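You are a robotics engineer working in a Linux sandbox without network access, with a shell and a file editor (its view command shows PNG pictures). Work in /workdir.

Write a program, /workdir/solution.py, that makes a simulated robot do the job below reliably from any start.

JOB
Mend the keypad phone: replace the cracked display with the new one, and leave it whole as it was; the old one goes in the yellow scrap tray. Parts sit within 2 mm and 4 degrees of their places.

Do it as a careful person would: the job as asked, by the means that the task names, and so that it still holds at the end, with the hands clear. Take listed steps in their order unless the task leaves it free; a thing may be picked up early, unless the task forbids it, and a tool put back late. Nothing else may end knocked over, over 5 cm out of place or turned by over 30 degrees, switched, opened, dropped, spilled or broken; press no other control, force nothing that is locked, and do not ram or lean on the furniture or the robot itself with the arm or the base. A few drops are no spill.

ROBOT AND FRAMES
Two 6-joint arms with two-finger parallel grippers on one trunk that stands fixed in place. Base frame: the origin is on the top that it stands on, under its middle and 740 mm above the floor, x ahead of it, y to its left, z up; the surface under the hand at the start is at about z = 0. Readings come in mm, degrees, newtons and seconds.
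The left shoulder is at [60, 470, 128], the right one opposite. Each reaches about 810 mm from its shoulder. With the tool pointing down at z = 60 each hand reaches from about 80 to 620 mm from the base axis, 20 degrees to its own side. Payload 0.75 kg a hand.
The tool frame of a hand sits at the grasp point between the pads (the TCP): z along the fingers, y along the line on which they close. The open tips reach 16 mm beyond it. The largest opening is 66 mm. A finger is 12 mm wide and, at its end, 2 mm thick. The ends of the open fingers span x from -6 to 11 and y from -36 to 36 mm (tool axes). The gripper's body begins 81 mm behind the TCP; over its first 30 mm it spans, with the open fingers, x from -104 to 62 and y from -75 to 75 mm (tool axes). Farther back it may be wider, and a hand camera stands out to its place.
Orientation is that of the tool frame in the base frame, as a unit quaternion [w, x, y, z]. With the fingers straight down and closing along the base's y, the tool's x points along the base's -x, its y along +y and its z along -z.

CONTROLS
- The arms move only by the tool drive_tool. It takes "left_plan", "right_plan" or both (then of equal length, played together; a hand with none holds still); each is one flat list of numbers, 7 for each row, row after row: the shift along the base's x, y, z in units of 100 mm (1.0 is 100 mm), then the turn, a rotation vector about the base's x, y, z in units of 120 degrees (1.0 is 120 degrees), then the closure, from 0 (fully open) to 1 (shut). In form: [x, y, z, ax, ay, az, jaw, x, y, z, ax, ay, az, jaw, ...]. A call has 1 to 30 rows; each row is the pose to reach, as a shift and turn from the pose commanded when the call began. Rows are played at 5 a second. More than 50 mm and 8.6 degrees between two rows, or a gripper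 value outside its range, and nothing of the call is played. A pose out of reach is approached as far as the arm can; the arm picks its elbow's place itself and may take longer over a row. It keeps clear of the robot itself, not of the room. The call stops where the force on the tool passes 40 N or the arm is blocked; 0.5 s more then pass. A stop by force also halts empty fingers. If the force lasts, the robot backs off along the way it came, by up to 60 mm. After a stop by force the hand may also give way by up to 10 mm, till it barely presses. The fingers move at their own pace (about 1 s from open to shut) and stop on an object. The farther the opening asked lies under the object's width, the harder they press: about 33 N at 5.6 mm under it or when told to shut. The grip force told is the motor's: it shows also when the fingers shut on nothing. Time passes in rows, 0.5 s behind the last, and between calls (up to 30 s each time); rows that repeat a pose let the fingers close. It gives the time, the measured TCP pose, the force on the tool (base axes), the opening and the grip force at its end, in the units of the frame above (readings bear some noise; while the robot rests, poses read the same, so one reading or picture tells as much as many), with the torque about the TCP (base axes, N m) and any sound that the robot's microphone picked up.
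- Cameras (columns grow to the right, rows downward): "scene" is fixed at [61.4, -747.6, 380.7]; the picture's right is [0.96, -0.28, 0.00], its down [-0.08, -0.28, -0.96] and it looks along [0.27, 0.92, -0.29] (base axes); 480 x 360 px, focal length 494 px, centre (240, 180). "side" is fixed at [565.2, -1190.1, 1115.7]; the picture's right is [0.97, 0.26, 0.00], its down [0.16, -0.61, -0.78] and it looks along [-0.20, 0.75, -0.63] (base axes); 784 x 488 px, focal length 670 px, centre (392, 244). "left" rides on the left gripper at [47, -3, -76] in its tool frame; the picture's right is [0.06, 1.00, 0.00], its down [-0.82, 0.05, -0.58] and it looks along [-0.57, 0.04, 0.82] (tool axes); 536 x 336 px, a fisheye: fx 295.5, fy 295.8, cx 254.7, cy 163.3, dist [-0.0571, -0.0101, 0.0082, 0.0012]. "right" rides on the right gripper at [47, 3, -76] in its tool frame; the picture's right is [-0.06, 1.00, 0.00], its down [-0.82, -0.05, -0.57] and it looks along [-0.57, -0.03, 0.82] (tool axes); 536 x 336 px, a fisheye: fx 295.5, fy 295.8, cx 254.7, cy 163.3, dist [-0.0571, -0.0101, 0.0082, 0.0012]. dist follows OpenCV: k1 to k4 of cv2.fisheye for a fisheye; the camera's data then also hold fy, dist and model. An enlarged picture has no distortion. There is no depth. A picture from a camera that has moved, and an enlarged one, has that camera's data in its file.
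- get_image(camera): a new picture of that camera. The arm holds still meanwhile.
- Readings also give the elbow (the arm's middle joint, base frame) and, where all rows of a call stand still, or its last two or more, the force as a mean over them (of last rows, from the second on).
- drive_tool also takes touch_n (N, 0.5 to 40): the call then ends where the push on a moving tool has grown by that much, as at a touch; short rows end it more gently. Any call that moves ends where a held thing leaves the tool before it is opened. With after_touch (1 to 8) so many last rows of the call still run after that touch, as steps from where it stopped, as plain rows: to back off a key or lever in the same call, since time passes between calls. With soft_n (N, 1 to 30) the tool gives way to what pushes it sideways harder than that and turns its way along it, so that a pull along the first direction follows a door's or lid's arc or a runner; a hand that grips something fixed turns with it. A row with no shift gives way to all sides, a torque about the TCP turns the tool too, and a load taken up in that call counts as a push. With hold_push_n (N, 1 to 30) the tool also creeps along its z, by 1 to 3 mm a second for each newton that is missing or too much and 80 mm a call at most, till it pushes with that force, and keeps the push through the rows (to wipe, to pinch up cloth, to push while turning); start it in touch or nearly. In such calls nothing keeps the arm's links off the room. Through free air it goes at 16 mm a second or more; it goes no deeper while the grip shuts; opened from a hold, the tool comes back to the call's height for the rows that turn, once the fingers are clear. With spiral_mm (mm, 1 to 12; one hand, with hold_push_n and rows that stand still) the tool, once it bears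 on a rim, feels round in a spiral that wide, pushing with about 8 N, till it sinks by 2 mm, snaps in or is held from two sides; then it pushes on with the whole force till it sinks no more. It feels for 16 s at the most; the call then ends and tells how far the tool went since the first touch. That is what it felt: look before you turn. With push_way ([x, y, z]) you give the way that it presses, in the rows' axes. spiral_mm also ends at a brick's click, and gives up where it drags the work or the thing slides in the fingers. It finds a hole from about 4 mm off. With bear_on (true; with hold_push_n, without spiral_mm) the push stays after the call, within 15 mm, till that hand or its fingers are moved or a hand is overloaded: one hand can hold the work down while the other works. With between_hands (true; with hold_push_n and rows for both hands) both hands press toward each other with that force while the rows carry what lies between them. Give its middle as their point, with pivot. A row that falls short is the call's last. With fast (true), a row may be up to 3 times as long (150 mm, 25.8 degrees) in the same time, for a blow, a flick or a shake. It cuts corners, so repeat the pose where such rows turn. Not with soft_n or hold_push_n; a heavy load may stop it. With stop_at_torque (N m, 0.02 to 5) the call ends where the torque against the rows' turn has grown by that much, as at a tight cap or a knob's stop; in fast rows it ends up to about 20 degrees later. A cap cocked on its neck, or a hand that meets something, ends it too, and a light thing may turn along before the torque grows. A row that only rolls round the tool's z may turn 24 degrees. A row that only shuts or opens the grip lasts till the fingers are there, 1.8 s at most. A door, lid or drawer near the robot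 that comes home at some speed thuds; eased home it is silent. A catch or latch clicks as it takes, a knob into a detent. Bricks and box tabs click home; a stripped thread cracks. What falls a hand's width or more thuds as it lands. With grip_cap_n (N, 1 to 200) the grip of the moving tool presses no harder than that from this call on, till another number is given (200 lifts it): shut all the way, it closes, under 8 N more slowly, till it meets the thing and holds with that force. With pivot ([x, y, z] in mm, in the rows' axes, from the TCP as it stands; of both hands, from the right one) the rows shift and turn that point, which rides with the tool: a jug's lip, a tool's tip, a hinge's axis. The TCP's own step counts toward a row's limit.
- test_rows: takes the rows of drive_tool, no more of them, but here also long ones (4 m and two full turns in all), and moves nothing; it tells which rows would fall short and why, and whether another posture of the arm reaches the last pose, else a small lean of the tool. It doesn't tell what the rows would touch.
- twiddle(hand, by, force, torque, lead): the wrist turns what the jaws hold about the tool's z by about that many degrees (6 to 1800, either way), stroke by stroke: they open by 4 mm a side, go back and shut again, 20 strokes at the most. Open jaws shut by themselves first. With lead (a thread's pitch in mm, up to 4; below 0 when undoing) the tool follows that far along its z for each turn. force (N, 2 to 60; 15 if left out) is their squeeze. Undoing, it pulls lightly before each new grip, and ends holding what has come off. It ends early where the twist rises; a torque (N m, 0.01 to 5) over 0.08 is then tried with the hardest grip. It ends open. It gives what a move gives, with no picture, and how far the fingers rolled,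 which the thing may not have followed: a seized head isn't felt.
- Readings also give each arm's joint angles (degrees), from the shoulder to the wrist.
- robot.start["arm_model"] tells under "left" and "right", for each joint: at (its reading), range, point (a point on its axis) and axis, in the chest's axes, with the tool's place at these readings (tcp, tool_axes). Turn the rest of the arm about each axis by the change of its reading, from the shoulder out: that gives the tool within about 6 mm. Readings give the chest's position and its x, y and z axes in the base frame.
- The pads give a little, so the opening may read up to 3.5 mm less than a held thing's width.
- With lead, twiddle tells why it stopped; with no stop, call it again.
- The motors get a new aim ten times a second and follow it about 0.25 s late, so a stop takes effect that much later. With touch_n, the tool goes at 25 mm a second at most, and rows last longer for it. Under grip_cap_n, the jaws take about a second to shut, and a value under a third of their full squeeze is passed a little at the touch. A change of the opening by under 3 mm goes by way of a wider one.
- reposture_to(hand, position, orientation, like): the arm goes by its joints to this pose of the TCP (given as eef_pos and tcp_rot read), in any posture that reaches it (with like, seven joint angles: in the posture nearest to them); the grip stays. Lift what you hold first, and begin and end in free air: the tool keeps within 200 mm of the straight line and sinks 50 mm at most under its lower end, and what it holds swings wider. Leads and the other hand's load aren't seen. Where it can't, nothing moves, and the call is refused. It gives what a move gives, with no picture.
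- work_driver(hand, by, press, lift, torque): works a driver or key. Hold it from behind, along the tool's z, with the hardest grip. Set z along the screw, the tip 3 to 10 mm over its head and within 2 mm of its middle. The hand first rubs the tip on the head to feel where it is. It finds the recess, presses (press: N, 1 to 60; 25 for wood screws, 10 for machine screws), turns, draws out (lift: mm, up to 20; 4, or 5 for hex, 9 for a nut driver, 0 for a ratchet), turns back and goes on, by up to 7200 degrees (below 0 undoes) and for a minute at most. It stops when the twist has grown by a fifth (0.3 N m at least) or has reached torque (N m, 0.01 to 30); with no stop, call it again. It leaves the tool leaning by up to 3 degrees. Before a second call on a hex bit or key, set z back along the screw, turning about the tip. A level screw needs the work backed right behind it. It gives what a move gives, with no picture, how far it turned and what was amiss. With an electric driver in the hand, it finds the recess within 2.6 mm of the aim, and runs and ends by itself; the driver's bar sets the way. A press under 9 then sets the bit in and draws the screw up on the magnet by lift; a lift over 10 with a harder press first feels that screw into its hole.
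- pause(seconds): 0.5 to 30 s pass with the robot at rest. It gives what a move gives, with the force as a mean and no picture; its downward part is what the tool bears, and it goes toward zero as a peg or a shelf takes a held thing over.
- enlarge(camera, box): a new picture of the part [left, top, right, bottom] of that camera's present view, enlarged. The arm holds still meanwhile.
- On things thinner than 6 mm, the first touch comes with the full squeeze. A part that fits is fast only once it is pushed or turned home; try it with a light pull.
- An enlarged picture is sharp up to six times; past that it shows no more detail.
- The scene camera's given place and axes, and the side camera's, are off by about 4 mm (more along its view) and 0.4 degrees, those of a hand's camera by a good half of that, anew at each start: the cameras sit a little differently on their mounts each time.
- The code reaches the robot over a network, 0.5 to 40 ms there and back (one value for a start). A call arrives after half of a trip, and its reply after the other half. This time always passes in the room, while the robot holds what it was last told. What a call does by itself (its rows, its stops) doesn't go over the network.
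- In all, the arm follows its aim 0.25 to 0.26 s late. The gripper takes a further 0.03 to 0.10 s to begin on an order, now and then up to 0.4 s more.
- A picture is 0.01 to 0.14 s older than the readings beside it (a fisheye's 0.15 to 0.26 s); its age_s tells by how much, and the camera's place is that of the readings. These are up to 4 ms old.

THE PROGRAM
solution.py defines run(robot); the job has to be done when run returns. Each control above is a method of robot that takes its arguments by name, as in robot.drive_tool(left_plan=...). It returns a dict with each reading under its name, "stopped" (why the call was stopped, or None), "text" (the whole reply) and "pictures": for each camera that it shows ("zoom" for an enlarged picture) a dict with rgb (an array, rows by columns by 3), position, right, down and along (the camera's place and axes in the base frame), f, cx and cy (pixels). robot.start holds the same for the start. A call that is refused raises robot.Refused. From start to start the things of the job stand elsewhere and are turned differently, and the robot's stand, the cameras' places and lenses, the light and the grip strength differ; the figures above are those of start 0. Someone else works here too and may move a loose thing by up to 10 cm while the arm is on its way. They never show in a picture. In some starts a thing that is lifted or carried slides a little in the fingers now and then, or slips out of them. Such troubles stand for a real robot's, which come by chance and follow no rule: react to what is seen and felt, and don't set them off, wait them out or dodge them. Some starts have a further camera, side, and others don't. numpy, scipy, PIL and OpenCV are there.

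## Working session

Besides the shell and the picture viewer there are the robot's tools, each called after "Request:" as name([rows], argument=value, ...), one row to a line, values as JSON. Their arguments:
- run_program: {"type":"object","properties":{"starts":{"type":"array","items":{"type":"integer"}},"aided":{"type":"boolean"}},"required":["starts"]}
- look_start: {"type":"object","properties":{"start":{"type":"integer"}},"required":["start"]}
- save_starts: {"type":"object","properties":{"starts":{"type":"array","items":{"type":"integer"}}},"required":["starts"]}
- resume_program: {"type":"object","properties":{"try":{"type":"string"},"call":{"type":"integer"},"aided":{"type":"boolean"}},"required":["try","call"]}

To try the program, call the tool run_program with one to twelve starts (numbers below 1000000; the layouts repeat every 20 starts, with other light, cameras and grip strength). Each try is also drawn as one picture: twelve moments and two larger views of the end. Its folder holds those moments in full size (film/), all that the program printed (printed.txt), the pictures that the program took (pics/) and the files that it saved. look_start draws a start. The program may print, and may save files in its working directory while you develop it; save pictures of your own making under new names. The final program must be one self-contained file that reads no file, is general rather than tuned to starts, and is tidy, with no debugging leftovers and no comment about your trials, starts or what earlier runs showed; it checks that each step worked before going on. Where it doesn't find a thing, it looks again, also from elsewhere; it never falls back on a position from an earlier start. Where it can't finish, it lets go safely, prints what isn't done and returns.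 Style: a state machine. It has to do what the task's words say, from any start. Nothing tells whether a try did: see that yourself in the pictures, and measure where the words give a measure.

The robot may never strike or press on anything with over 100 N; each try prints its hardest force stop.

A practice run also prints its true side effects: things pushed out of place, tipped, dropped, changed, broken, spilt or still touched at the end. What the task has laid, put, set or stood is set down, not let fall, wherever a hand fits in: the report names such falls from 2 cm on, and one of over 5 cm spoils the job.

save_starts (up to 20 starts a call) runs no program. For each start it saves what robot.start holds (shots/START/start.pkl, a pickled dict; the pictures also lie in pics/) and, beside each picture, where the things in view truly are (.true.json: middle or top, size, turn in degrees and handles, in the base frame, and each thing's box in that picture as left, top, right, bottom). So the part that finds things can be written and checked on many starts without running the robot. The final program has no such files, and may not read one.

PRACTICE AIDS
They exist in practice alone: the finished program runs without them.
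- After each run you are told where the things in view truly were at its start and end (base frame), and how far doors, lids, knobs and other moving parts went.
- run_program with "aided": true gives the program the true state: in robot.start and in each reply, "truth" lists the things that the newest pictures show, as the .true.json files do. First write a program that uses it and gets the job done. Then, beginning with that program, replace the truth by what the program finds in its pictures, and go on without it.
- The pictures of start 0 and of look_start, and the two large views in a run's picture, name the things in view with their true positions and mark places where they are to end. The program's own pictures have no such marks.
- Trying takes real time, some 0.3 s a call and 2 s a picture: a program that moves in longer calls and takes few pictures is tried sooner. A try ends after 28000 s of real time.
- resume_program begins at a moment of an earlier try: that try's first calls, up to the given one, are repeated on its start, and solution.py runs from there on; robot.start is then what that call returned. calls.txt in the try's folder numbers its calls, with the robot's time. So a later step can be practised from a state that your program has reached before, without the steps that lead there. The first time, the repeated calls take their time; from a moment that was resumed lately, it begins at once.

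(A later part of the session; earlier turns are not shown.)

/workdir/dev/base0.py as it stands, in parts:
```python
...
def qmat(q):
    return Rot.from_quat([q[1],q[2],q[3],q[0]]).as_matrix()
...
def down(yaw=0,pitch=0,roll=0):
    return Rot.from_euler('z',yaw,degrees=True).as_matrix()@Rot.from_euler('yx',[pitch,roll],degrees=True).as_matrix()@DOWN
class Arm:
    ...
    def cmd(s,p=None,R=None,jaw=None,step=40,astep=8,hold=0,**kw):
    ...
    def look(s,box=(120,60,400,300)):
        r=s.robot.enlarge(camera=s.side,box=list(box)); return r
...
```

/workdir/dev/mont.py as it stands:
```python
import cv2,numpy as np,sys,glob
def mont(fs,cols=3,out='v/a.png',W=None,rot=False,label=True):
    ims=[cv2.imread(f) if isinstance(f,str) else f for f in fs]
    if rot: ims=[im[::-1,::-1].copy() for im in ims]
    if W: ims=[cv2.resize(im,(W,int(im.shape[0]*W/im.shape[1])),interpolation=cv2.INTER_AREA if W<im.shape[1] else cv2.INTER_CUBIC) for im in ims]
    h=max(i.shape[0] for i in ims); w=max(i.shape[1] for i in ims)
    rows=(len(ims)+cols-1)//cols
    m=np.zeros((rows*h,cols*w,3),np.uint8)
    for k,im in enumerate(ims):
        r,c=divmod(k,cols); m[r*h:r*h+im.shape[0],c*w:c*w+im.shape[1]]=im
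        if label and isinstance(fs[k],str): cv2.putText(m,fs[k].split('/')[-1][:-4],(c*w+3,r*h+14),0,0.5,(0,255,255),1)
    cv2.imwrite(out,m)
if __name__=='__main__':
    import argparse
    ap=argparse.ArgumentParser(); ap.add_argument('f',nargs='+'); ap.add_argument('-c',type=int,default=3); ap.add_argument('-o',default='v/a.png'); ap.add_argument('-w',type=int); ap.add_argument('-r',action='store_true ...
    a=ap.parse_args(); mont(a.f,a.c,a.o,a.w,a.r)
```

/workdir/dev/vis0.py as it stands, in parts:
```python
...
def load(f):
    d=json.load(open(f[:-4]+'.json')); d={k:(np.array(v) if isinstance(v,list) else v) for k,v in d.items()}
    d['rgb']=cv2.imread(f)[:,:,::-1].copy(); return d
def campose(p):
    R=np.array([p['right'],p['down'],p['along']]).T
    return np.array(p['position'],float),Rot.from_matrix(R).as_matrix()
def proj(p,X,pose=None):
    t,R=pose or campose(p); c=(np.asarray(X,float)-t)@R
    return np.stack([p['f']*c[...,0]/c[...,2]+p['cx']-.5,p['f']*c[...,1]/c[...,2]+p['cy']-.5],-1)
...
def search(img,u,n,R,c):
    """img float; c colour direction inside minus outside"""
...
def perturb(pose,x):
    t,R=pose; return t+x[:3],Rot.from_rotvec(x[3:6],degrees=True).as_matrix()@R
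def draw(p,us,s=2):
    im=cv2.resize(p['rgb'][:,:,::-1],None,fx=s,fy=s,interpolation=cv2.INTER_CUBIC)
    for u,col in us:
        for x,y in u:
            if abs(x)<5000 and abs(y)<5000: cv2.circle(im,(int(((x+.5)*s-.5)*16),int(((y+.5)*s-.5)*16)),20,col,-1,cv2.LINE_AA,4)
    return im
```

View /workdir/v/a.png

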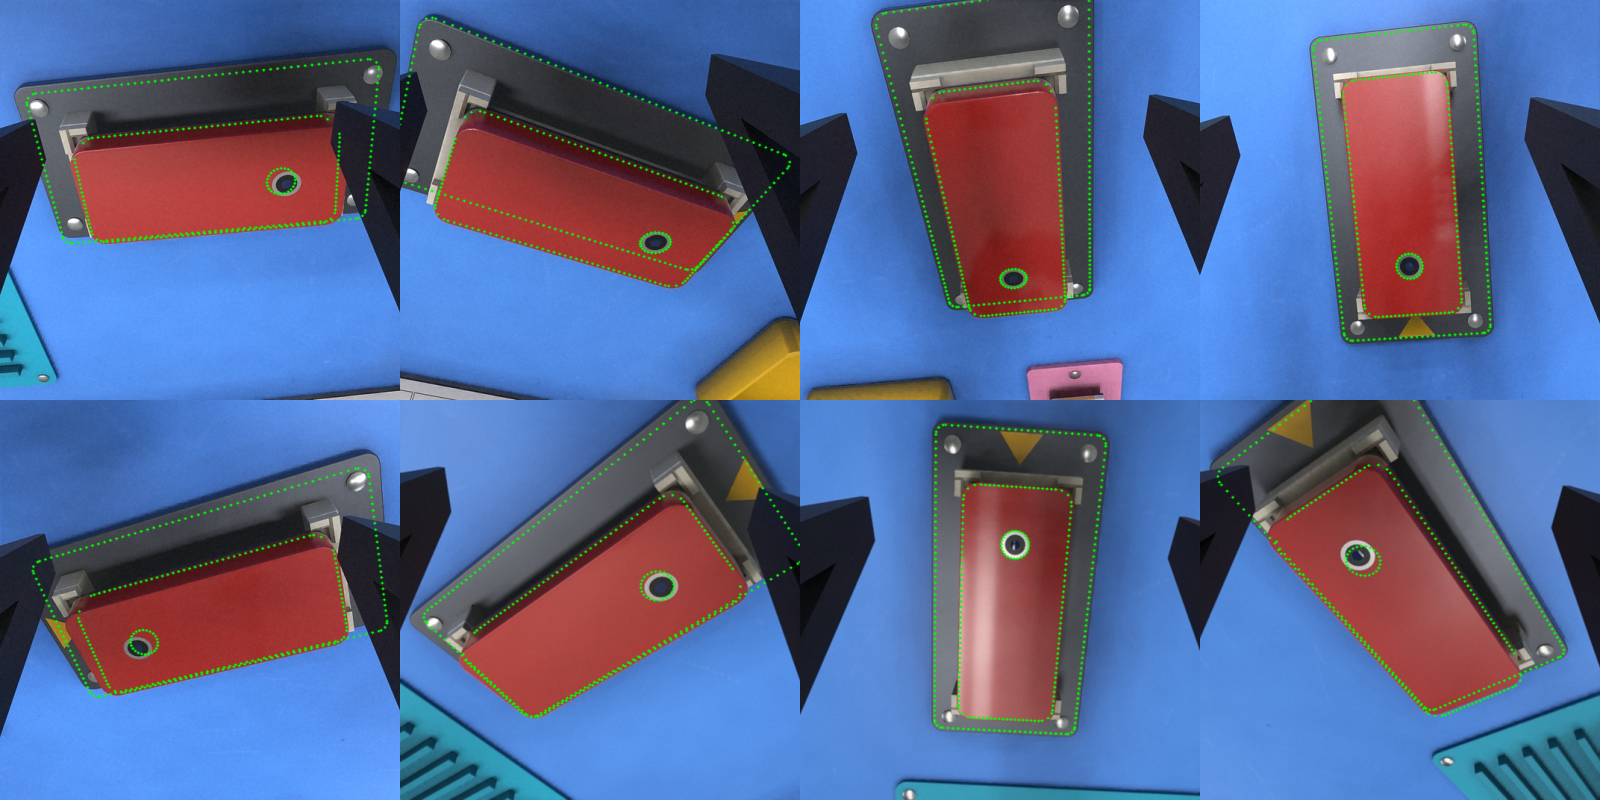

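```bash
cd /workdir; cat > dev/an2.py <<'EOF'
from vis0 import *
for i in range(6):
    s=pickle.load(open(f'shots/{i}/start.pkl','rb'))
    for h in ('left','right'):
        p=s['pictures'][h]; t,R=campose(p); Rt=qmat(s[h+'_tcp_rot']); 
        print(i,h,Rt.T@(t-s[h+'_eef_pos']),np.round((Rt.T@R).T.ravel(),3).tolist(),p['f'],p['fy'],p['cx'],p['cy'],p['dist'].tolist())
am,ch,log=pickle.load(open('runs/005_start0/log.pkl','rb'))
d=log[2]; p=d['pic']; t,R=campose(p); pose=(d['R'].T@(t-d['p']),d['R'].T@R)
def onplane(uv,y):
    dd=pose[1]@np.array([(uv[0]+.5-p['cx'])/p['f'],(uv[1]+.5-p['cy'])/p['f'],1]); return pose[0]+dd*(y-pose[0][1])/dd[1]
for uv,y in [((120,222),-33),((126,263),-33),((0,520),-33),((0,240),-33),((415,240),33),((405,280),33),((500,535),33),((535,275),33)]: print(uv,onplane(uv,y))
ims=[cv2.imread(f'shots/{i}/pics/000_left.png') for i in (0,1,2,3)]
mont([(255*(im/255.)**.6).astype(np.uint8) for im in ims],2)
EOF
python3 dev/an2.py
```

```text
0 left [ 47.81  -2.32 -76.07] [0.059, 0.998, -0.002, -0.816, 0.048, -0.575, -0.574, 0.035, 0.818] 295.5 295.8 254.7 163.3 [-0.0571, -0.0101, 0.0082, 0.0012]
0 right [ 47.65   2.7  -76.3 ] [-0.06, 0.998, -0.001, -0.817, -0.049, -0.575, -0.574, -0.034, 0.818] 295.5 295.8 254.7 163.3 [-0.0571, -0.0101, 0.0082, 0.0012]
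1 left [ 46.17  -2.87 -76.42] [0.06, 0.998, 0.0, -0.818, 0.05, -0.573, -0.572, 0.034, 0.819] 295.5 295.8 254.7 163.3 [-0.0571, -0.0101, 0.0082, 0.0012]
1 right [ 46.73   3.48 -76.42] [-0.06, 0.998, -0.001, -0.817, -0.05, -0.575, -0.574, -0.033, 0.818] 295.5 295.8 254.7 163.3 [-0.0571, -0.0101, 0.0082, 0.0012]
2 left [ 47.67  -3.23 -76.38] [0.061, 0.998, -0.0, -0.816, 0.05, -0.576, -0.575, 0.036, 0.818] 295.5 295.8 254.7 163.3 [-0.0571, -0.0101, 0.0082, 0.0012]
2 right [ 46.8    1.67 -76.69] [-0.058, 0.998, -0.0, -0.817, -0.048, -0.575, -0.574, -0.033, 0.818] 295.5 295.8 254.7 163.3 [-0.0571, -0.0101, 0.0082, 0.0012]
3 left [ 46.32  -2.74 -76.19] [0.06, 0.998, -0.002, -0.816, 0.048, -0.577, -0.576, 0.036, 0.817] 295.5 295.8 254.7 163.3 [-0.0571, -0.0101, 0.0082, 0.0012]
3 right [ 47.22   3.88 -76.77] [-0.06, 0.998, 0.0, -0.815, -0.048, -0.577, -0.576, -0.035, 0.817] 295.5 295.8 254.7 163.3 [-0.0571, -0.0101, 0.0082, 0.0012]
4 left [ 46.26  -3.26 -76.4 ] [0.058, 0.998, 0.0, -0.816, 0.048, -0.575, -0.574, 0.034, 0.818] 295.5 295.8 254.7 163.3 [-0.0571, -0.0101, 0.0082, 0.0012]
4 right [ 46.63   3.24 -76.31] [-0.059, 0.998, 0.001, -0.817, -0.048, -0.575, -0.573, -0.035, 0.818] 295.5 295.8 254.7 163.3 [-0.0571, -0.0101, 0.0082, 0.0012]
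5 left [ 47.93  -2.63 -76.39] [0.058, 0.998, 0.001, -0.817, 0.048, -0.575, -0.574, 0.033, 0.818] 295.5 295.8 254.7 163.3 [-0.0571, -0.0101, 0.0082, 0.0012]
5 right [ 47.36   1.79 -76.69] [-0.059, 0.998, -0.001, -0.817, -0.049, -0.575, -0.574, -0.033, 0.818] 295.5 295.8 254.7 163.3 [-0.0571, -0.0101, 0.0082, 0.0012]
(120, 222) [ 14.28 -33.    12.3 ]
(126, 263) [  4.68 -33.    12.3 ]
(0, 520) [ -1.77 -33.   -46.94]
(0, 240) [ 27.2  -33.   -29.85]
(415, 240) [12.49 33.   16.1 ]
(405, 280) [ 2.5 33.  15.5]
(500, 535) [ -7.47  33.   -43.43]
(535, 275) [ 24.93  33.   -26.64]
```

View /workdir/v/a.png

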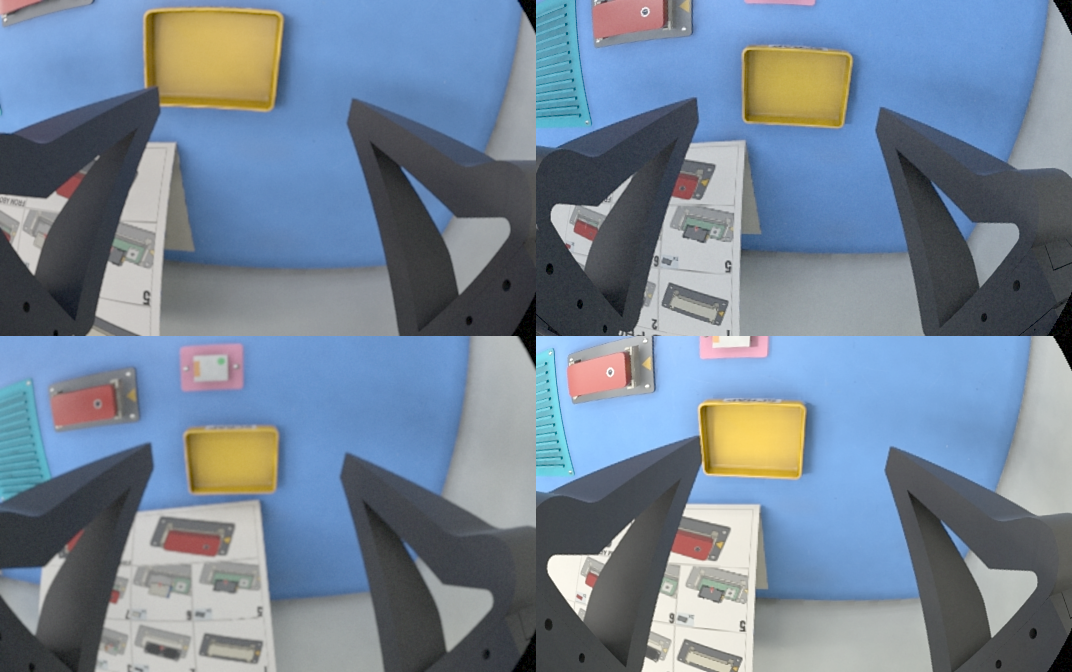

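```bash
cd /workdir; cat dev/base0.py > solution.py; cat >> solution.py <<'EOF'
def run(robot):
    L=Arm(robot,'left'); R=Arm(robot,'right'); log=[]
    C=np.array([t['centre'] for t in robot.start['truth'] if t['name']=='battery cover'][0])*[1,1,0]
    L.show=R.show=lambda tag='':None
    def rec(tag,box=None):
        d=dict(tag=tag,cp=L.cp,cR=L.cR,p=L.p,R=L.R,q=L.q,F=L.F,T=L.T,t=L.r['time_s'],w=L.w)
        if box: d['pic']=L.look(box)['pictures']['zoom']
        log.append(d)
    R.cmd([250,-330,250])
    L.cmd([260,450,120],down(-45),hold=1)
    for j in (0,.27,.5,.85):
        L.cmd(jaw=j,hold=2); rec('finger',(100,30,410,336))
    L.cmd(jaw=0)
    L.cmd(C+[0,120,160],down(-90))
    for off,yaw,pitch in [((0,70,100),-90,0),((0,50,150),-90,20),((0,20,150),-90,30),((30,60,110),-110,0),((-30,60,110),-70,0),((0,30,70),-90,0),((0,0,70),-90,0)]:
        L.cmd(C+off,down(yaw,pitch),hold=2); rec('jig',(110,0,400,260))
    pickle.dump((robot.start['arm_model'],robot.start['chest position'],C,log),open('log.pkl','wb'))
EOF
```

```text
(no output)
```

Request:
run_program(starts=[0,1,2,3,4,7,8,11,15,16], aided=true)

```text
start 0: the program ran to its end; ended at 23 s after 26 calls; force stops 0; side effects: none; picture: runs/007_start0/film.png
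truly, at the start (base frame, mm): new display middle [233.0, 170.0, 14.0], turned -90.0 degrees; front shell middle [263.0, -20.0, 24.0], turned -90.0 degrees; battery cover middle [263.0, -20.0, 29.0], turned -90.0 degrees; yellow scrap tray top [368.0, 195.0, 4.0], turned 90.0 degrees; scrap tray middle [368.0, 195.0, 12.0], turned -90.0 degrees; leaflet middle [580.0, -48.0, 133.0], turned -86.0 degrees; wide camera middle [335.0, -435.0, 15.0], turned -90.0 degrees; loudspeaker middle [279.0, -435.0, 15.0], turned -90.0 degrees; card reader middle [391.0, -435.0, 15.0], turned -90.0 degrees; headphone socket middle [223.0, -435.0, 16.0], turned -90.0 degrees; zoom camera middle [335.0, -493.0, 15.0], turned -90.0 degrees; camera bezel middle [391.0, -493.0, 15.0], turned -90.0 degrees; vibration motor middle [279.0, -493.0, 15.0], turned -90.0 degrees; small parts board middle [316.0, -493.0, 7.0], turned -90.0 degrees
truly, at the end (base frame, mm): new display middle [233.0, 170.0, 14.0], turned -90.0 degrees; front shell middle [263.0, -20.0, 24.0], turned -90.0 degrees; battery cover middle [263.0, -20.0, 29.0], turned -90.0 degrees; yellow scrap tray top [368.0, 195.0, 4.0], turned 90.0 degrees; scrap tray middle [368.0, 195.0, 12.0], turned -90.0 degrees; headphone socket middle [223.0, -435.0, 16.0], turned -90.0 degrees; loudspeaker middle [279.0, -435.0, 15.0], turned -90.0 degrees; wide camera middle [335.0, -435.0, 15.0], turned -90.0 degrees; earpiece middle [223.0, -493.0, 15.0], turned -90.0 degrees; vibration motor middle [279.0, -493.0, 15.0], turned -90.0 degrees; card reader middle [391.0, -435.0, 15.0], turned -90.0 degrees; zoom camera middle [335.0, -493.0, 15.0], turned -90.0 degrees; small parts board middle [316.0, -493.0, 7.0], turned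 -90.0 degrees; leaflet middle [580.0, -48.0, 133.0], turned -86.0 degrees; camera bezel middle [391.0, -493.0, 15.0], turned -90.0 degrees; selfie camera middle [223.0, -551.0, 15.0], turned -90.0 degrees

start 1: the program ran to its end; ended at 23 s after 26 calls; force stops 0; side effects: none; picture: runs/007_start1/film.png
truly, at the start (base frame, mm): new display middle [233.0, 170.0, 14.0], turned -90.0 degrees; front shell middle [263.0, -20.0, 24.0], turned -90.0 degrees; battery cover middle [263.0, -20.0, 29.0], turned -90.0 degrees; yellow scrap tray top [368.0, 195.0, 4.0], turned 90.0 degrees; leaflet middle [572.0, -68.0, 133.0], turned -84.0 degrees; scrap tray middle [368.0, 195.0, 12.0], turned -90.0 degrees; wide camera middle [335.0, -435.0, 15.0], turned -90.0 degrees; loudspeaker middle [279.0, -435.0, 15.0], turned -90.0 degrees; card reader middle [391.0, -435.0, 15.0], turned -90.0 degrees; headphone socket middle [223.0, -435.0, 16.0], turned -90.0 degrees; zoom camera middle [335.0, -493.0, 15.0], turned -90.0 degrees; vibration motor middle [279.0, -493.0, 15.0], turned -90.0 degrees; camera bezel middle [391.0, -493.0, 15.0], turned -90.0 degrees; small parts board middle [316.0, -493.0, 7.0], turned -90.0 degrees; earpiece middle [223.0, -493.0, 15.0], turned -90.0 degrees
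truly, at the end (base frame, mm): new display middle [233.0, 170.0, 14.0], turned -90.0 degrees; front shell middle [263.0, -20.0, 24.0], turned -90.0 degrees; battery cover middle [263.0, -20.0, 29.0], turned -90.0 degrees; yellow scrap tray top [368.0, 195.0, 4.0], turned 90.0 degrees; scrap tray middle [368.0, 195.0, 12.0], turned -90.0 degrees; headphone socket middle [223.0, -435.0, 16.0], turned -90.0 degrees; loudspeaker middle [279.0, -435.0, 15.0], turned -90.0 degrees; wide camera middle [335.0, -435.0, 15.0], turned -90.0 degrees; earpiece middle [223.0, -493.0, 15.0], turned -90.0 degrees; vibration motor middle [279.0, -493.0, 15.0], turned -90.0 degrees; card reader middle [391.0, -435.0, 15.0], turned -90.0 degrees; zoom camera middle [335.0, -493.0, 15.0], turned -90.0 degrees; small parts board middle [316.0, -493.0, 7.0], turned -90.0 degrees; leaflet middle [572.0, -68.0, 133.0], turned -84.0 degrees; camera bezel middle [391.0, -493.0, 15.0], turned -90.0 degrees; selfie camera middle [223.0, -551.0, 15.0], turned -90.0 degrees

start 2: the program ran to its end; ended at 24 s after 26 calls; force stops 0; side effects: none; picture: runs/007_start2/film.png
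truly, at the start (base frame, mm): new display middle [283.0, 270.0, 14.0], turned -90.0 degrees; front shell middle [313.0, 80.0, 24.0], turned -90.0 degrees; battery cover middle [313.0, 80.0, 29.0], turned -90.0 degrees; yellow scrap tray top [418.0, 295.0, 4.0], turned 90.0 degrees; scrap tray middle [418.0, 295.0, 12.0], turned -90.0 degrees; leaflet middle [608.0, 137.0, 133.0], turned -84.0 degrees; headphone socket middle [273.0, -335.0, 16.0], turned -90.0 degrees; loudspeaker middle [329.0, -335.0, 15.0], turned -90.0 degrees; wide camera middle [385.0, -335.0, 15.0], turned -90.0 degrees; card reader middle [441.0, -335.0, 15.0], turned -90.0 degrees; earpiece middle [273.0, -393.0, 15.0], turned -90.0 degrees; vibration motor middle [329.0, -393.0, 15.0], turned -90.0 degrees; zoom camera middle [385.0, -393.0, 15.0], turned -90.0 degrees; small parts board middle [366.0, -393.0, 7.0], turned -90.0 degrees
truly, at the end (base frame, mm): new display middle [283.0, 270.0, 14.0], turned -90.0 degrees; front shell middle [313.0, 80.0, 24.0], turned -90.0 degrees; battery cover middle [313.0, 80.0, 29.0], turned -90.0 degrees; yellow scrap tray top [418.0, 295.0, 4.0], turned 90.0 degrees; scrap tray middle [418.0, 295.0, 12.0], turned -90.0 degrees; headphone socket middle [273.0, -335.0, 16.0], turned -90.0 degrees; earpiece middle [273.0, -393.0, 15.0], turned -90.0 degrees; loudspeaker middle [329.0, -335.0, 15.0], turned -90.0 degrees; vibration motor middle [329.0, -393.0, 15.0], turned -90.0 degrees; selfie camera middle [273.0, -451.0, 15.0], turned -90.0 degrees; wide camera middle [385.0, -335.0, 15.0], turned -90.0 degrees; port board middle [329.0, -451.0, 15.0], turned -90.0 degrees; zoom camera middle [385.0, -393.0, 15.0], turned -90.0 degrees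; small parts board middle [366.0, -393.0, 7.0], turned -90.0 degrees; leaflet middle [608.0, 137.0, 133.0], turned -84.0 degrees; chip shield middle [385.0, -451.0, 15.0], turned -90.0 degrees

start 3: the program ran to its end; ended at 24 s after 26 calls; force stops 0; side effects: none; picture: runs/007_start3/film.png
truly, at the start (base frame, mm): new display middle [233.0, 270.0, 14.0], turned -90.0 degrees; front shell middle [263.0, 80.0, 24.0], turned -90.0 degrees; battery cover middle [263.0, 80.0, 29.0], turned -90.0 degrees; yellow scrap tray top [368.0, 295.0, 4.0], turned 90.0 degrees; speaker cover middle [403.0, -451.0, 9.0], turned -90.0 degrees; chip shield middle [335.0, -451.0, 15.0], turned -90.0 degrees; camera bezel middle [391.0, -393.0, 15.0], turned -90.0 degrees; zoom camera middle [335.0, -393.0, 15.0], turned -90.0 degrees; port board middle [279.0, -451.0, 15.0], turned -90.0 degrees; small parts board middle [316.0, -393.0, 7.0], turned -90.0 degrees; card reader middle [391.0, -335.0, 15.0], turned -90.0 degrees; vibration motor middle [279.0, -393.0, 15.0], turned -90.0 degrees; wide camera middle [335.0, -335.0, 15.0], turned -90.0 degrees; selfie camera middle [223.0, -451.0, 15.0], turned -90.0 degrees; loudspeaker middle [279.0, -335.0, 15.0], turned -90.0 degrees; earpiece middle [223.0, -393.0, 15.0], turned -90.0 degrees
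truly, at the end (base frame, mm): new display middle [233.0, 270.0, 14.0], turned -90.0 degrees; front shell middle [263.0, 80.0, 24.0], turned -90.0 degrees; battery cover middle [263.0, 80.0, 29.0], turned -90.0 degrees; yellow scrap tray top [368.0, 295.0, 4.0], turned 90.0 degrees; headphone socket middle [223.0, -335.0, 16.0], turned -90.0 degrees; loudspeaker middle [279.0, -335.0, 15.0], turned -90.0 degrees; scrap tray middle [368.0, 295.0, 12.0], turned -90.0 degrees; earpiece middle [223.0, -393.0, 15.0], turned -90.0 degrees; vibration motor middle [279.0, -393.0, 15.0], turned -90.0 degrees; wide camera middle [335.0, -335.0, 15.0], turned -90.0 degrees; zoom camera middle [335.0, -393.0, 15.0], turned -90.0 degrees; small parts board middle [316.0, -393.0, 7.0], turned -90.0 degrees; selfie camera middle [223.0, -451.0, 15.0], turned -90.0 degrees; port board middle [279.0, -451.0, 15.0], turned -90.0 degrees; card reader middle [391.0, -335.0, 15.0], turned -90.0 degrees; chip shield middle [335.0, -451.0, 15.0], turned -90.0 degrees

start 4: the program ran to its end; ended at 24 s after 26 calls; force stops 0; side effects: none; picture: runs/007_start4/film.png
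truly, at the start (base frame, mm): new display middle [183.0, 220.0, 14.0], turned -90.0 degrees; front shell middle [213.0, 30.0, 24.0], turned -90.0 degrees; battery cover middle [213.0, 30.0, 29.0], turned -90.0 degrees; yellow scrap tray top [318.0, 245.0, 4.0], turned 90.0 degrees; leaflet middle [518.0, 71.0, 133.0], turned -89.0 degrees; scrap tray middle [318.0, 245.0, 12.0], turned -90.0 degrees; wide camera middle [285.0, -385.0, 15.0], turned -90.0 degrees; loudspeaker middle [229.0, -385.0, 15.0], turned -90.0 degrees; card reader middle [341.0, -385.0, 15.0], turned -90.0 degrees
truly, at the end (base frame, mm): new display middle [183.0, 220.0, 14.0], turned -90.0 degrees; front shell middle [213.0, 30.0, 24.0], turned -90.0 degrees; battery cover middle [213.0, 30.0, 29.0], turned -90.0 degrees; yellow scrap tray top [318.0, 245.0, 4.0], turned 90.0 degrees; scrap tray middle [318.0, 245.0, 12.0], turned -90.0 degrees; loudspeaker middle [229.0, -385.0, 15.0], turned -90.0 degrees; wide camera middle [285.0, -385.0, 15.0], turned -90.0 degrees; headphone socket middle [173.0, -385.0, 16.0], turned -90.0 degrees; card reader middle [341.0, -385.0, 15.0], turned -90.0 degrees; vibration motor middle [229.0, -443.0, 15.0], turned -90.0 degrees; zoom camera middle [285.0, -443.0, 15.0], turned -90.0 degrees; earpiece middle [173.0, -443.0, 15.0], turned -90.0 degrees; small parts board middle [266.0, -443.0, 7.0], turned -90.0 degrees; camera bezel middle [341.0, -443.0, 15.0], turned -90.0 degrees; port board middle [229.0, -501.0, 15.0], turned -90.0 degrees; chip shield middle [285.0, -501.0, 15.0], turned -90.0 degrees

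start 7: the program ran to its end; ended at 24 s after 26 calls; force stops 0; side effects: none; picture: runs/007_start7/film.png
truly, at the start (base frame, mm): new display middle [183.0, 220.0, 14.0], turned -85.0 degrees; front shell middle [213.0, 30.0, 24.0], turned -90.0 degrees; battery cover middle [213.0, 30.0, 29.0], turned -90.0 degrees; yellow scrap tray top [318.0, 245.0, 4.0], turned 90.0 degrees; leaflet middle [501.0, 59.0, 133.0], turned -89.0 degrees; scrap tray middle [318.0, 245.0, 12.0], turned -90.0 degrees; card reader middle [341.0, -385.0, 15.0], turned -90.0 degrees; wide camera middle [285.0, -385.0, 15.0], turned -90.0 degrees; loudspeaker middle [229.0, -385.0, 15.0], turned -90.0 degrees
truly, at the end (base frame, mm): new display middle [183.0, 220.0, 14.0], turned -85.0 degrees; front shell middle [213.0, 30.0, 24.0], turned -90.0 degrees; battery cover middle [213.0, 30.0, 29.0], turned -90.0 degrees; yellow scrap tray top [318.0, 245.0, 4.0], turned 90.0 degrees; scrap tray middle [318.0, 245.0, 12.0], turned -90.0 degrees; loudspeaker middle [229.0, -385.0, 15.0], turned -90.0 degrees; wide camera middle [285.0, -385.0, 15.0], turned -90.0 degrees; headphone socket middle [173.0, -385.0, 16.0], turned -90.0 degrees; card reader middle [341.0, -385.0, 15.0], turned -90.0 degrees; vibration motor middle [229.0, -443.0, 15.0], turned -90.0 degrees; zoom camera middle [285.0, -443.0, 15.0], turned -90.0 degrees; earpiece middle [173.0, -443.0, 15.0], turned -90.0 degrees; leaflet middle [501.0, 59.0, 133.0], turned -89.0 degrees; small parts board middle [266.0, -443.0, 7.0], turned -90.0 degrees; camera bezel middle [341.0, -443.0, 15.0], turned -90.0 degrees; port board middle [229.0, -501.0, 15.0], turned -90.0 degrees

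start 8: the program ran to its end; ended at 24 s after 26 calls; force stops 0; side effects: none; picture: runs/007_start8/film.png
truly, at the start (base frame, mm): new display middle [283.0, 170.0, 14.0], turned -90.0 degrees; front shell middle [313.0, -20.0, 24.0], turned -90.0 degrees; battery cover middle [313.0, -20.0, 29.0], turned -90.0 degrees; yellow scrap tray top [418.0, 195.0, 4.0], turned 90.0 degrees; scrap tray middle [418.0, 195.0, 12.0], turned -90.0 degrees; leaflet middle [638.0, 88.0, 133.0], turned -91.0 degrees; loudspeaker middle [329.0, -435.0, 15.0], turned -90.0 degrees; wide camera middle [385.0, -435.0, 15.0], turned -90.0 degrees; headphone socket middle [273.0, -435.0, 16.0], turned -90.0 degrees; card reader middle [441.0, -435.0, 15.0], turned -90.0 degrees; vibration motor middle [329.0, -493.0, 15.0], turned -90.0 degrees
truly, at the end (base frame, mm): new display middle [283.0, 170.0, 14.0], turned -90.0 degrees; front shell middle [313.0, -20.0, 24.0], turned -90.0 degrees; battery cover middle [313.0, -20.0, 29.0], turned -90.0 degrees; yellow scrap tray top [418.0, 195.0, 4.0], turned 90.0 degrees; scrap tray middle [418.0, 195.0, 12.0], turned -90.0 degrees; headphone socket middle [273.0, -435.0, 16.0], turned -90.0 degrees; loudspeaker middle [329.0, -435.0, 15.0], turned -90.0 degrees; earpiece middle [273.0, -493.0, 15.0], turned -90.0 degrees; wide camera middle [385.0, -435.0, 15.0], turned -90.0 degrees; vibration motor middle [329.0, -493.0, 15.0], turned -90.0 degrees; zoom camera middle [385.0, -493.0, 15.0], turned -90.0 degrees; small parts board middle [366.0, -493.0, 7.0], turned -90.0 degrees; card reader middle [441.0, -435.0, 15.0], turned -90.0 degrees; selfie camera middle [273.0, -551.0, 15.0], turned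 -90.0 degrees; leaflet middle [638.0, 88.0, 133.0], turned -91.0 degrees; port board middle [329.0, -551.0, 15.0], turned -90.0 degrees

start 11: the program ran to its end; ended at 23 s after 26 calls; force stops 0; side effects: none; picture: runs/007_start11/film.png
truly, at the start (base frame, mm): new display middle [233.0, 170.0, 14.0], turned -90.0 degrees; front shell middle [263.0, -20.0, 24.0], turned -90.0 degrees; battery cover middle [263.0, -20.0, 29.0], turned -90.0 degrees; yellow scrap tray top [368.0, 195.0, 4.0], turned 90.0 degrees; scrap tray middle [368.0, 195.0, 12.0], turned -90.0 degrees; leaflet middle [553.0, -67.0, 133.0], turned -85.0 degrees; wide camera middle [335.0, -435.0, 15.0], turned -90.0 degrees; loudspeaker middle [279.0, -435.0, 15.0], turned -90.0 degrees; card reader middle [391.0, -435.0, 15.0], turned -90.0 degrees; headphone socket middle [223.0, -435.0, 16.0], turned -90.0 degrees
truly, at the end (base frame, mm): new display middle [233.0, 170.0, 14.0], turned -90.0 degrees; front shell middle [263.0, -20.0, 24.0], turned -90.0 degrees; battery cover middle [263.0, -20.0, 29.0], turned -90.0 degrees; yellow scrap tray top [368.0, 195.0, 4.0], turned 90.0 degrees; scrap tray middle [368.0, 195.0, 12.0], turned -90.0 degrees; headphone socket middle [223.0, -435.0, 16.0], turned -90.0 degrees; loudspeaker middle [279.0, -435.0, 15.0], turned -90.0 degrees; wide camera middle [335.0, -435.0, 15.0], turned -90.0 degrees; leaflet middle [553.0, -67.0, 133.0], turned -85.0 degrees; earpiece middle [223.0, -493.0, 15.0], turned -90.0 degrees; vibration motor middle [279.0, -493.0, 15.0], turned -90.0 degrees; card reader middle [391.0, -435.0, 15.0], turned -90.0 degrees; small parts board middle [316.0, -493.0, 7.0],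 turned -90.0 degrees; camera bezel middle [391.0, -493.0, 15.0], turned -90.0 degrees; selfie camera middle [223.0, -551.0, 15.0], turned -90.0 degrees; port board middle [279.0, -551.0, 15.0], turned -90.0 degrees

start 15: the program ran to its end; ended at 23 s after 26 calls; force stops 0; side effects: none; picture: runs/007_start15/film.png
truly, at the start (base frame, mm): new display middle [233.0, 170.0, 14.0], turned -90.0 degrees; front shell middle [263.0, -20.0, 24.0], turned -90.0 degrees; battery cover middle [263.0, -20.0, 29.0], turned -90.0 degrees; yellow scrap tray top [338.0, 136.0, 4.0], turned -13.0 degrees; scrap tray middle [338.0, 136.0, 12.0], turned 167.0 degrees; leaflet middle [566.0, -107.0, 133.0], turned -91.0 degrees; wide camera middle [335.0, -435.0, 15.0], turned -90.0 degrees; loudspeaker middle [279.0, -435.0, 15.0], turned -90.0 degrees; card reader middle [391.0, -435.0, 15.0], turned -90.0 degrees; headphone socket middle [223.0, -435.0, 16.0], turned -90.0 degrees; zoom camera middle [335.0, -493.0, 15.0], turned -90.0 degrees; vibration motor middle [279.0, -493.0, 15.0], turned -90.0 degrees; camera bezel middle [391.0, -493.0, 15.0], turned -90.0 degrees; small parts board middle [316.0, -493.0, 7.0], turned -90.0 degrees
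truly, at the end (base frame, mm): new display middle [233.0, 170.0, 14.0], turned -90.0 degrees; front shell middle [263.0, -20.0, 24.0], turned -90.0 degrees; battery cover middle [263.0, -20.0, 29.0], turned -90.0 degrees; yellow scrap tray top [338.0, 136.0, 4.0], turned -13.0 degrees; scrap tray middle [338.0, 136.0, 12.0], turned 167.0 degrees; headphone socket middle [223.0, -435.0, 16.0], turned -90.0 degrees; loudspeaker middle [279.0, -435.0, 15.0], turned -90.0 degrees; wide camera middle [335.0, -435.0, 15.0], turned -90.0 degrees; earpiece middle [223.0, -493.0, 15.0], turned -90.0 degrees; vibration motor middle [279.0, -493.0, 15.0], turned -90.0 degrees; card reader middle [391.0, -435.0, 15.0], turned -90.0 degrees; zoom camera middle [335.0, -493.0, 15.0], turned -90.0 degrees; small parts board middle [316.0, -493.0, 7.0], turned -90.0 degrees; leaflet middle [566.0, -107.0, 133.0], turned -91.0 degrees; camera bezel middle [391.0, -493.0, 15.0], turned -90.0 degrees; selfie camera middle [223.0, -551.0, 15.0], turned -90.0 degrees

start 16: the program ran to its end; ended at 23 s after 26 calls; force stops 0; side effects: none; picture: runs/007_start16/film.png
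truly, at the start (base frame, mm): new display middle [183.0, 170.0, 14.0], turned -90.0 degrees; front shell middle [213.0, -20.0, 24.0], turned -90.0 degrees; battery cover middle [213.0, -20.0, 29.0], turned -90.0 degrees; yellow scrap tray top [318.0, 195.0, 4.0], turned 90.0 degrees; leaflet middle [513.0, 64.0, 133.0], turned -88.0 degrees; scrap tray middle [318.0, 195.0, 12.0], turned -90.0 degrees; card reader middle [341.0, -435.0, 15.0], turned -90.0 degrees; wide camera middle [285.0, -435.0, 15.0], turned -90.0 degrees; loudspeaker middle [229.0, -435.0, 15.0], turned -90.0 degrees
truly, at the end (base frame, mm): new display middle [183.0, 170.0, 14.0], turned -90.0 degrees; front shell middle [213.0, -20.0, 24.0], turned -90.0 degrees; battery cover middle [213.0, -20.0, 29.0], turned -90.0 degrees; yellow scrap tray top [318.0, 195.0, 4.0], turned 90.0 degrees; scrap tray middle [318.0, 195.0, 12.0], turned -90.0 degrees; loudspeaker middle [229.0, -435.0, 15.0], turned -90.0 degrees; wide camera middle [285.0, -435.0, 15.0], turned -90.0 degrees; headphone socket middle [173.0, -435.0, 16.0], turned -90.0 degrees; card reader middle [341.0, -435.0, 15.0], turned -90.0 degrees; vibration motor middle [229.0, -493.0, 15.0], turned -90.0 degrees; zoom camera middle [285.0, -493.0, 15.0], turned -90.0 degrees; small parts board middle [266.0, -493.0, 7.0], turned -90.0 degrees; earpiece middle [173.0, -493.0, 15.0], turned -90.0 degrees; leaflet middle [513.0, 64.0, 133.0], turned -88.0 degrees; camera bezel middle [341.0, -493.0, 15.0], turned -90.0 degrees; chip shield middle [285.0, -551.0, 15.0], turned -90.0 degrees
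```

```bash
cd /workdir; cat > dev/ba2.py <<'EOF'
from vis0 import *
import glob
S=[]
for f in sorted(glob.glob('runs/007_*/log.pkl')):
    am,ch,C,log=pickle.load(open(f,'rb')); ds=[d for d in log if d['tag']=='finger']
    d=ds[0]; t,R=campose(d['pic']); S.append(dict(f=f,ds=ds,p0=(d['R'].T@(t-d['p']),d['R'].T@R)))
    S[-1]['pose']=S[-1]['p0']
print([d['w'] for d in S[0]['ds']])
G=dict(xa=13.,xb=3.,zt=15.,yt=0.,xc=-4.,yb=0.,yc=0.,xb2=3.,xa2=13.,ya=1.,xd=25.,yd=10.)
def model(G,w):
    X=[];T=[];N=[]
    for s in (1,-1):
        h=w/2
        for a,b,n,t0,t1,o in [((G['xa'],s*(h+G['yt']),G['zt']),(G['xb'],s*(h+G['yt']),G['zt']),6,.2,.8,(0,0,1)),
                      ((G['xb2'],s*(h+G['yb']),15),(G['xc'],s*(h+G['yc']),-40),24,.06,.9,(-1,0,0)),
                      ((G['xa2'],s*(h+G['ya']),15),(G['xd'],s*(h+G['yd']),-15),16,.08,.9,(1,0,0))]:
            a=np.array(a);b=np.array(b)
            for t in np.linspace(t0,t1,n): X.append(a+(b-a)*t); T.append((b-a)/np.linalg.norm(b-a)); N.append(o)
    return np.array(X),np.array(T),np.array(N,float)
def measure(d,pose,R):
    p=d['pic']; X,T,N=model(G,d['w']); u=proj(p,X,pose); t=proj(p,X+T*.1,pose)-u; t/=np.linalg.norm(t,axis=1)[:,None]
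    n=np.c_[t[:,1],-t[:,0]]; n*=np.sign(((proj(p,X+N*.1,pose)-u)*n).sum(1))[:,None]
    dd,g,pr,k=search(p['rgb'].astype(np.float32),u,n,R,(0,0,-1.)); return u+n*dd[:,None],n,g>6
def resid(d,pose,m,X):
    e,n,ok=m; return ((proj(d['pic'],X,pose)-e)*n).sum(1)[ok]
W=np.array([1/2.,1/2.,1/2.,1/1.,1/1.,1/1.])
def dev(po,p0): return np.r_[po[0]-p0[0],Rot.from_matrix(po[1]@p0[1].T).as_rotvec(degrees=True)]
keys=list(G)
for R in (50,30,15,8,4,3):
    ms=[[measure(d,s['pose'],R) for d in s['ds'][:3]] for s in S]
    def F(x):
        g=dict(zip(keys,x)); r=[(x[:len(keys)]-np.array([G[k] for k in keys]))*.1]
        Xs=[model(g,d['w'])[0] for d in S[0]['ds'][:3]]
        for i,s in enumerate(S):
            po=perturb(s['pose'],x[len(keys)+6*i:])
            r+=[resid(d,po,m,X) for d,m,X in zip(s['ds'],ms[i],Xs)]+[dev(po,s['p0'])*W*R/30]
        return np.concatenate(r)
    o=least_squares(F,np.r_[[G[k] for k in keys],np.zeros(6*len(S))],loss='soft_l1',f_scale=R/10,max_nfev=12)
    G.update(zip(keys,o.x))
    for i,s in enumerate(S): s['pose']=perturb(s['pose'],o.x[len(keys)+6*i:])
    print(R,{k:round(float(v),2) for k,v in G.items()},np.median(np.abs(o.fun)))
for s in S: print(s['f'],dev(s['pose'],s['p0']),[d['w'] for d in s['ds']])
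pickle.dump({s['f']:s['pose'] for s in S},open('v/mounts.pkl','wb'))
mont([draw(d['pic'],[(proj(d['pic'],model(G,d['w'])[0],S[2]['pose']),(0,255,0))],1) for d in S[2]['ds']],4,W=400)
EOF
time python3 dev/ba2.py
```

```text
[66.0, 48.0, 33.0, 10.0]
50 {'xa': -2.86, 'xb': -15.52, 'zt': 14.96, 'yt': -0.11, 'xc': -17.19, 'yb': -0.4, 'yc': 4.05, 'xb2': 0.34, 'xa2': 9.55, 'ya': 9.79, 'xd': 15.76, 'yd': 7.64} 0.49398804452442047
30 {'xa': -55.27, 'xb': 19.31, 'zt': -7.99, 'yt': 0.48, 'xc': -21.79, 'yb': -1.12, 'yc': 4.78, 'xb2': -9.15, 'xa2': -5.31, 'ya': 6.01, 'xd': 5.85, 'yd': 11.69} 0.43102657285758994
15 {'xa': -55.71, 'xb': 19.9, 'zt': -8.15, 'yt': -0.76, 'xc': -20.89, 'yb': -0.59, 'yc': 4.46, 'xb2': -5.61, 'xa2': -1.11, 'ya': 1.16, 'xd': 8.4, 'yd': 11.43} 0.37209894879706007
8 {'xa': -55.97, 'xb': 21.77, 'zt': 0.68, 'yt': 0.02, 'xc': -20.74, 'yb': -0.55, 'yc': 4.79, 'xb2': -2.75, 'xa2': 3.73, 'ya': 0.04, 'xd': 11.16, 'yd': 12.46} 0.1758377092705722
4 {'xa': -56.08, 'xb': 21.94, 'zt': 3.27, 'yt': -0.18, 'xc': -20.67, 'yb': -0.58, 'yc': 4.94, 'xb2': -1.95, 'xa2': 4.92, 'ya': -0.18, 'xd': 11.77, 'yd': 12.86} 0.09334282101469915
3 {'xa': -56.35, 'xb': 22.31, 'zt': 6.06, 'yt': -0.19, 'xc': -20.81, 'yb': -0.47, 'yc': 5.14, 'xb2': -0.49, 'xa2': 7.1, 'ya': 0.25, 'xd': 13.11, 'yd': 13.29} 0.07576596871346697
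runs/007_start0/log.pkl [-5.8  -0.15 -3.17 -0.17  0.1  -0.53] [66.0, 48.0, 33.0, 10.0]
runs/007_start1/log.pkl [ 0.46  0.22 -7.21 -0.14  0.28 -0.  ] [65.9, 48.1, 33.0, 10.1]
runs/007_start11/log.pkl [-2.29 -0.39 -0.7  -0.04  0.16 -0.32] [66.1, 47.9, 33.0, 10.1]
runs/007_start15/log.pkl [-5.21  0.1  -4.84 -0.29  0.44 -0.19] [66.0, 48.0, 33.0, 10.0]
runs/007_start16/log.pkl [-1.78 -0.99 -7.88 -0.49  0.17 -0.13] [66.1, 47.9, 33.0, 10.1]
runs/007_start2/log.pkl [ 0.59  1.99  0.47 -0.34  0.22 -0.27] [66.0, 48.0, 33.0, 9.9]
runs/007_start3/log.pkl [-0.04 -2.53 -3.4  -0.16  0.26 -0.04] [66.0, 48.0, 33.0, 10.0]
runs/007_start4/log.pkl [ 0.64 -1.5  -8.03  0.04  0.35 -0.21] [66.0, 48.0, 33.0, 9.9]
runs/007_start7/log.pkl [-0.94  0.58 -2.23 -0.14  0.21 -0.48] [65.9, 48.0, 33.1, 10.1]
runs/007_start8/log.pkl [-1.65 -0.47 -1.61 -0.3   0.69 -0.01] [65.9, 47.9, 33.1, 10.1]
real	0m17.285s
user	0m22.471s
sys	0m0.151s
```

View /workdir/v/a.png

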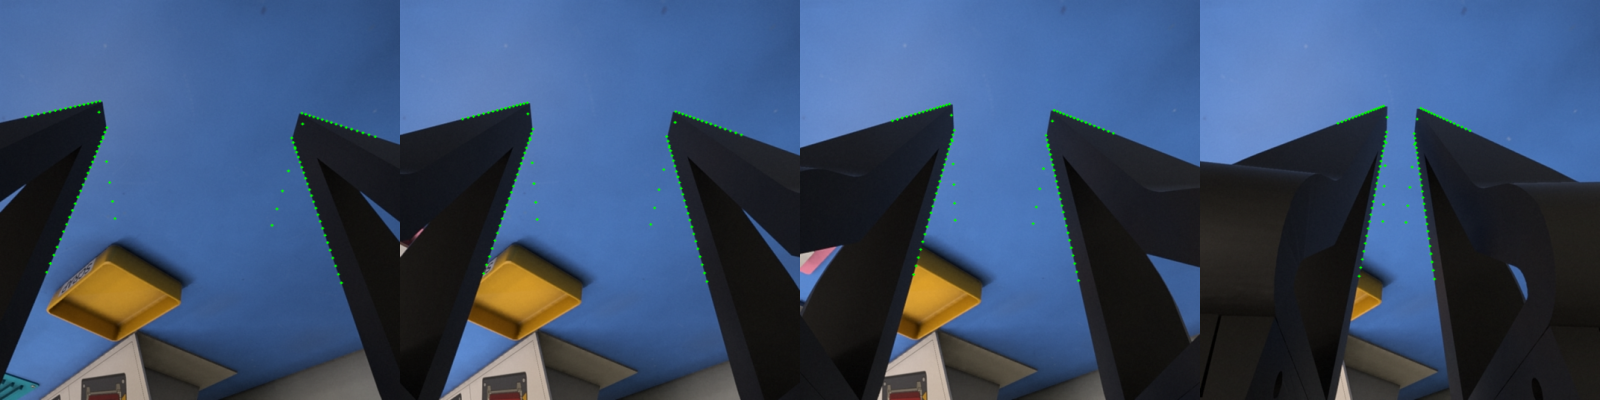

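```bash
cd /workdir; cat > dev/ba3.py <<'EOF'
from vis0 import *
import glob
def corners(p):
    img=p['rgb'].astype(np.float32); b=cv2.GaussianBlur(img[...,2],(0,0),1)
    m=(b<np.median(b[20:100])*.5).astype(np.uint8); m[300:]=0
    n,lab,st,ce=cv2.connectedComponentsWithStats(m); out=[]
    for i in sorted(np.argsort(-st[1:,4])[:2]+1,key=lambda i:ce[i][0]):
        s=1 if not out else -1
        ys,xs=np.nonzero(lab==i); k=np.argmax(s*xs*.6-ys); A=np.array([xs[k],ys[k]],float)
        sel=(ys>A[1]+25)&(ys<A[1]+45); k=np.argmax(s*xs[sel]*1.+0*ys[sel]); B=np.array([xs[sel][k],A[1]+35.]); 
        sel=ys==int(A[1]+135); Cc=np.array([(s*xs[sel]).max()*s,A[1]+135.])
        sel=xs==int(A[0]-s*40); D=np.array([A[0]-s*40,ys[sel].min()])
        L=[]
        for a,bb,o,t0,t1 in ((A,B,(s,0),.2,.75),(B,Cc,(s,0),.12,1.1),(A,D,(0,-1),.2,1.5)):
            for it in range(2):
                t=(bb-a)/np.linalg.norm(bb-a); nn=np.array([t[1],-t[0]]); nn*=np.sign(nn@o)
                u=a+np.linspace(t0,t1,20)[:,None]*(bb-a); d,g,_,_=search(img,u,np.tile(nn,(20,1)),5,(0,0,-1.))
                e=(u+nn*d[:,None]); vx,vy,x0,y0=cv2.fitLine(e.astype(np.float32),cv2.DIST_HUBER,.3,.001,.001).ravel()
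                v=np.array([vx,vy]); x0=np.array([x0,y0]); a=x0+v*((a-x0)@v); bb=x0+v*((bb-x0)@v)
            L.append((a,bb))
        def X(l1,l2):
            h=np.cross(np.cross(np.r_[l1[0],1],np.r_[l1[1],1]),np.cross(np.r_[l2[0],1],np.r_[l2[1],1])); return h[:2]/h[2]
        out.append([X(L[0],L[2]),X(L[0],L[1]),L[1],L[2]])
    return out
res={}
for f in sorted(glob.glob('runs/007_*/log.pkl')):
    am,ch,C,log=pickle.load(open(f,'rb')); ds=[d for d in log if d['tag']=='finger'][:3]
    d=ds[0]; t,R=campose(d['pic']); p0=(d['R'].T@(t-d['p']),d['R'].T@R)
    cs=[corners(d['pic']) for d in ds]
    def F(x):
        po=perturb(p0,np.r_[0,0,0,x[8],0,x[9]]); r=[]
        for d,c in zip(ds,cs):
            for s,cc in zip((-1,1),c):
                for k in (0,1): r.append(proj(d['pic'],x[4*k:4*k+3]+[0,s*(d['w']/2+x[4*k+3]),0],po)-cc[k])
        return np.concatenate(r)
    o=least_squares(F,[12,0,16,0,2,0,16,0,0,0]); print(f[9:-8].ljust(8),o.x,'%.2f'%np.abs(o.fun).max(),p0[0])
    res[f]=o.x
print(np.mean(list(res.values()),0),np.std(list(res.values()),0))
EOF
time python3 dev/ba3.py
```

```text
start0   [13.99 -0.24 14.39 -0.01  3.72 -0.15 14.28 -0.09  0.02 -0.55] 0.31 [ 47.77  -3.03 -76.11]
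start1   [ 7.76 -0.55 17.77 -0.13 -2.63 -0.46 17.68 -0.2  -0.    0.  ] 0.37 [ 46.82  -2.45 -76.47]
start11  [10.39  0.05 12.13  0.06 -0.04  0.14 12.08 -0.01  0.14 -0.32] 0.39 [ 47.41  -3.17 -76.42]
start15  [12.96 -0.43 15.61 -0.04  2.64 -0.34 15.38 -0.14 -0.14 -0.2 ] 0.35 [ 47.72  -3.29 -75.48]
start16  [ 9.81  0.75 19.28  0.05 -0.62  0.84 19.29  0.   -0.38 -0.16] 0.37 [ 47.58  -2.79 -76.04]
start2   [ 7.83 12.93  9.7   0.32 -4.36 13.36  7.41 -0.25 -8.84 -1.92] 44.29 [ 47.25  -3.42 -76.62]
start3   [ 8.22  2.8  14.25 -0.05 -2.24  2.9  13.96 -0.17 -0.33 -0.13] 1.88 [ 46.72  -2.31 -76.21]
start4   [  6.15  -6.7   21.59  -0.01  -1.68 -10.63  48.43  10.09   8.95 -10.48] 165.21 [ 46.23  -2.79 -76.24]
start7   [ 26.58  87.5  -31.21  20.36   1.24 103.68 -32.78  27.43 -51.93 -19.29] 173.97 [ 46.76  -2.49 -76.37]
start8   [ 9.23  0.08 12.03 -0.13 -1.06  0.17 11.83 -0.21 -0.13 -0.01] 0.39 [ 47.56  -2.65 -76.16]
[11.29  9.62 10.55  2.04 -0.5  10.95 12.75  3.65 -5.26 -3.31] [ 5.58 26.37 14.33  6.11  2.35 31.39 18.58  8.49 16.06  6.14]
real	0m1.477s
user	0m1.327s
sys	0m0.225s
```

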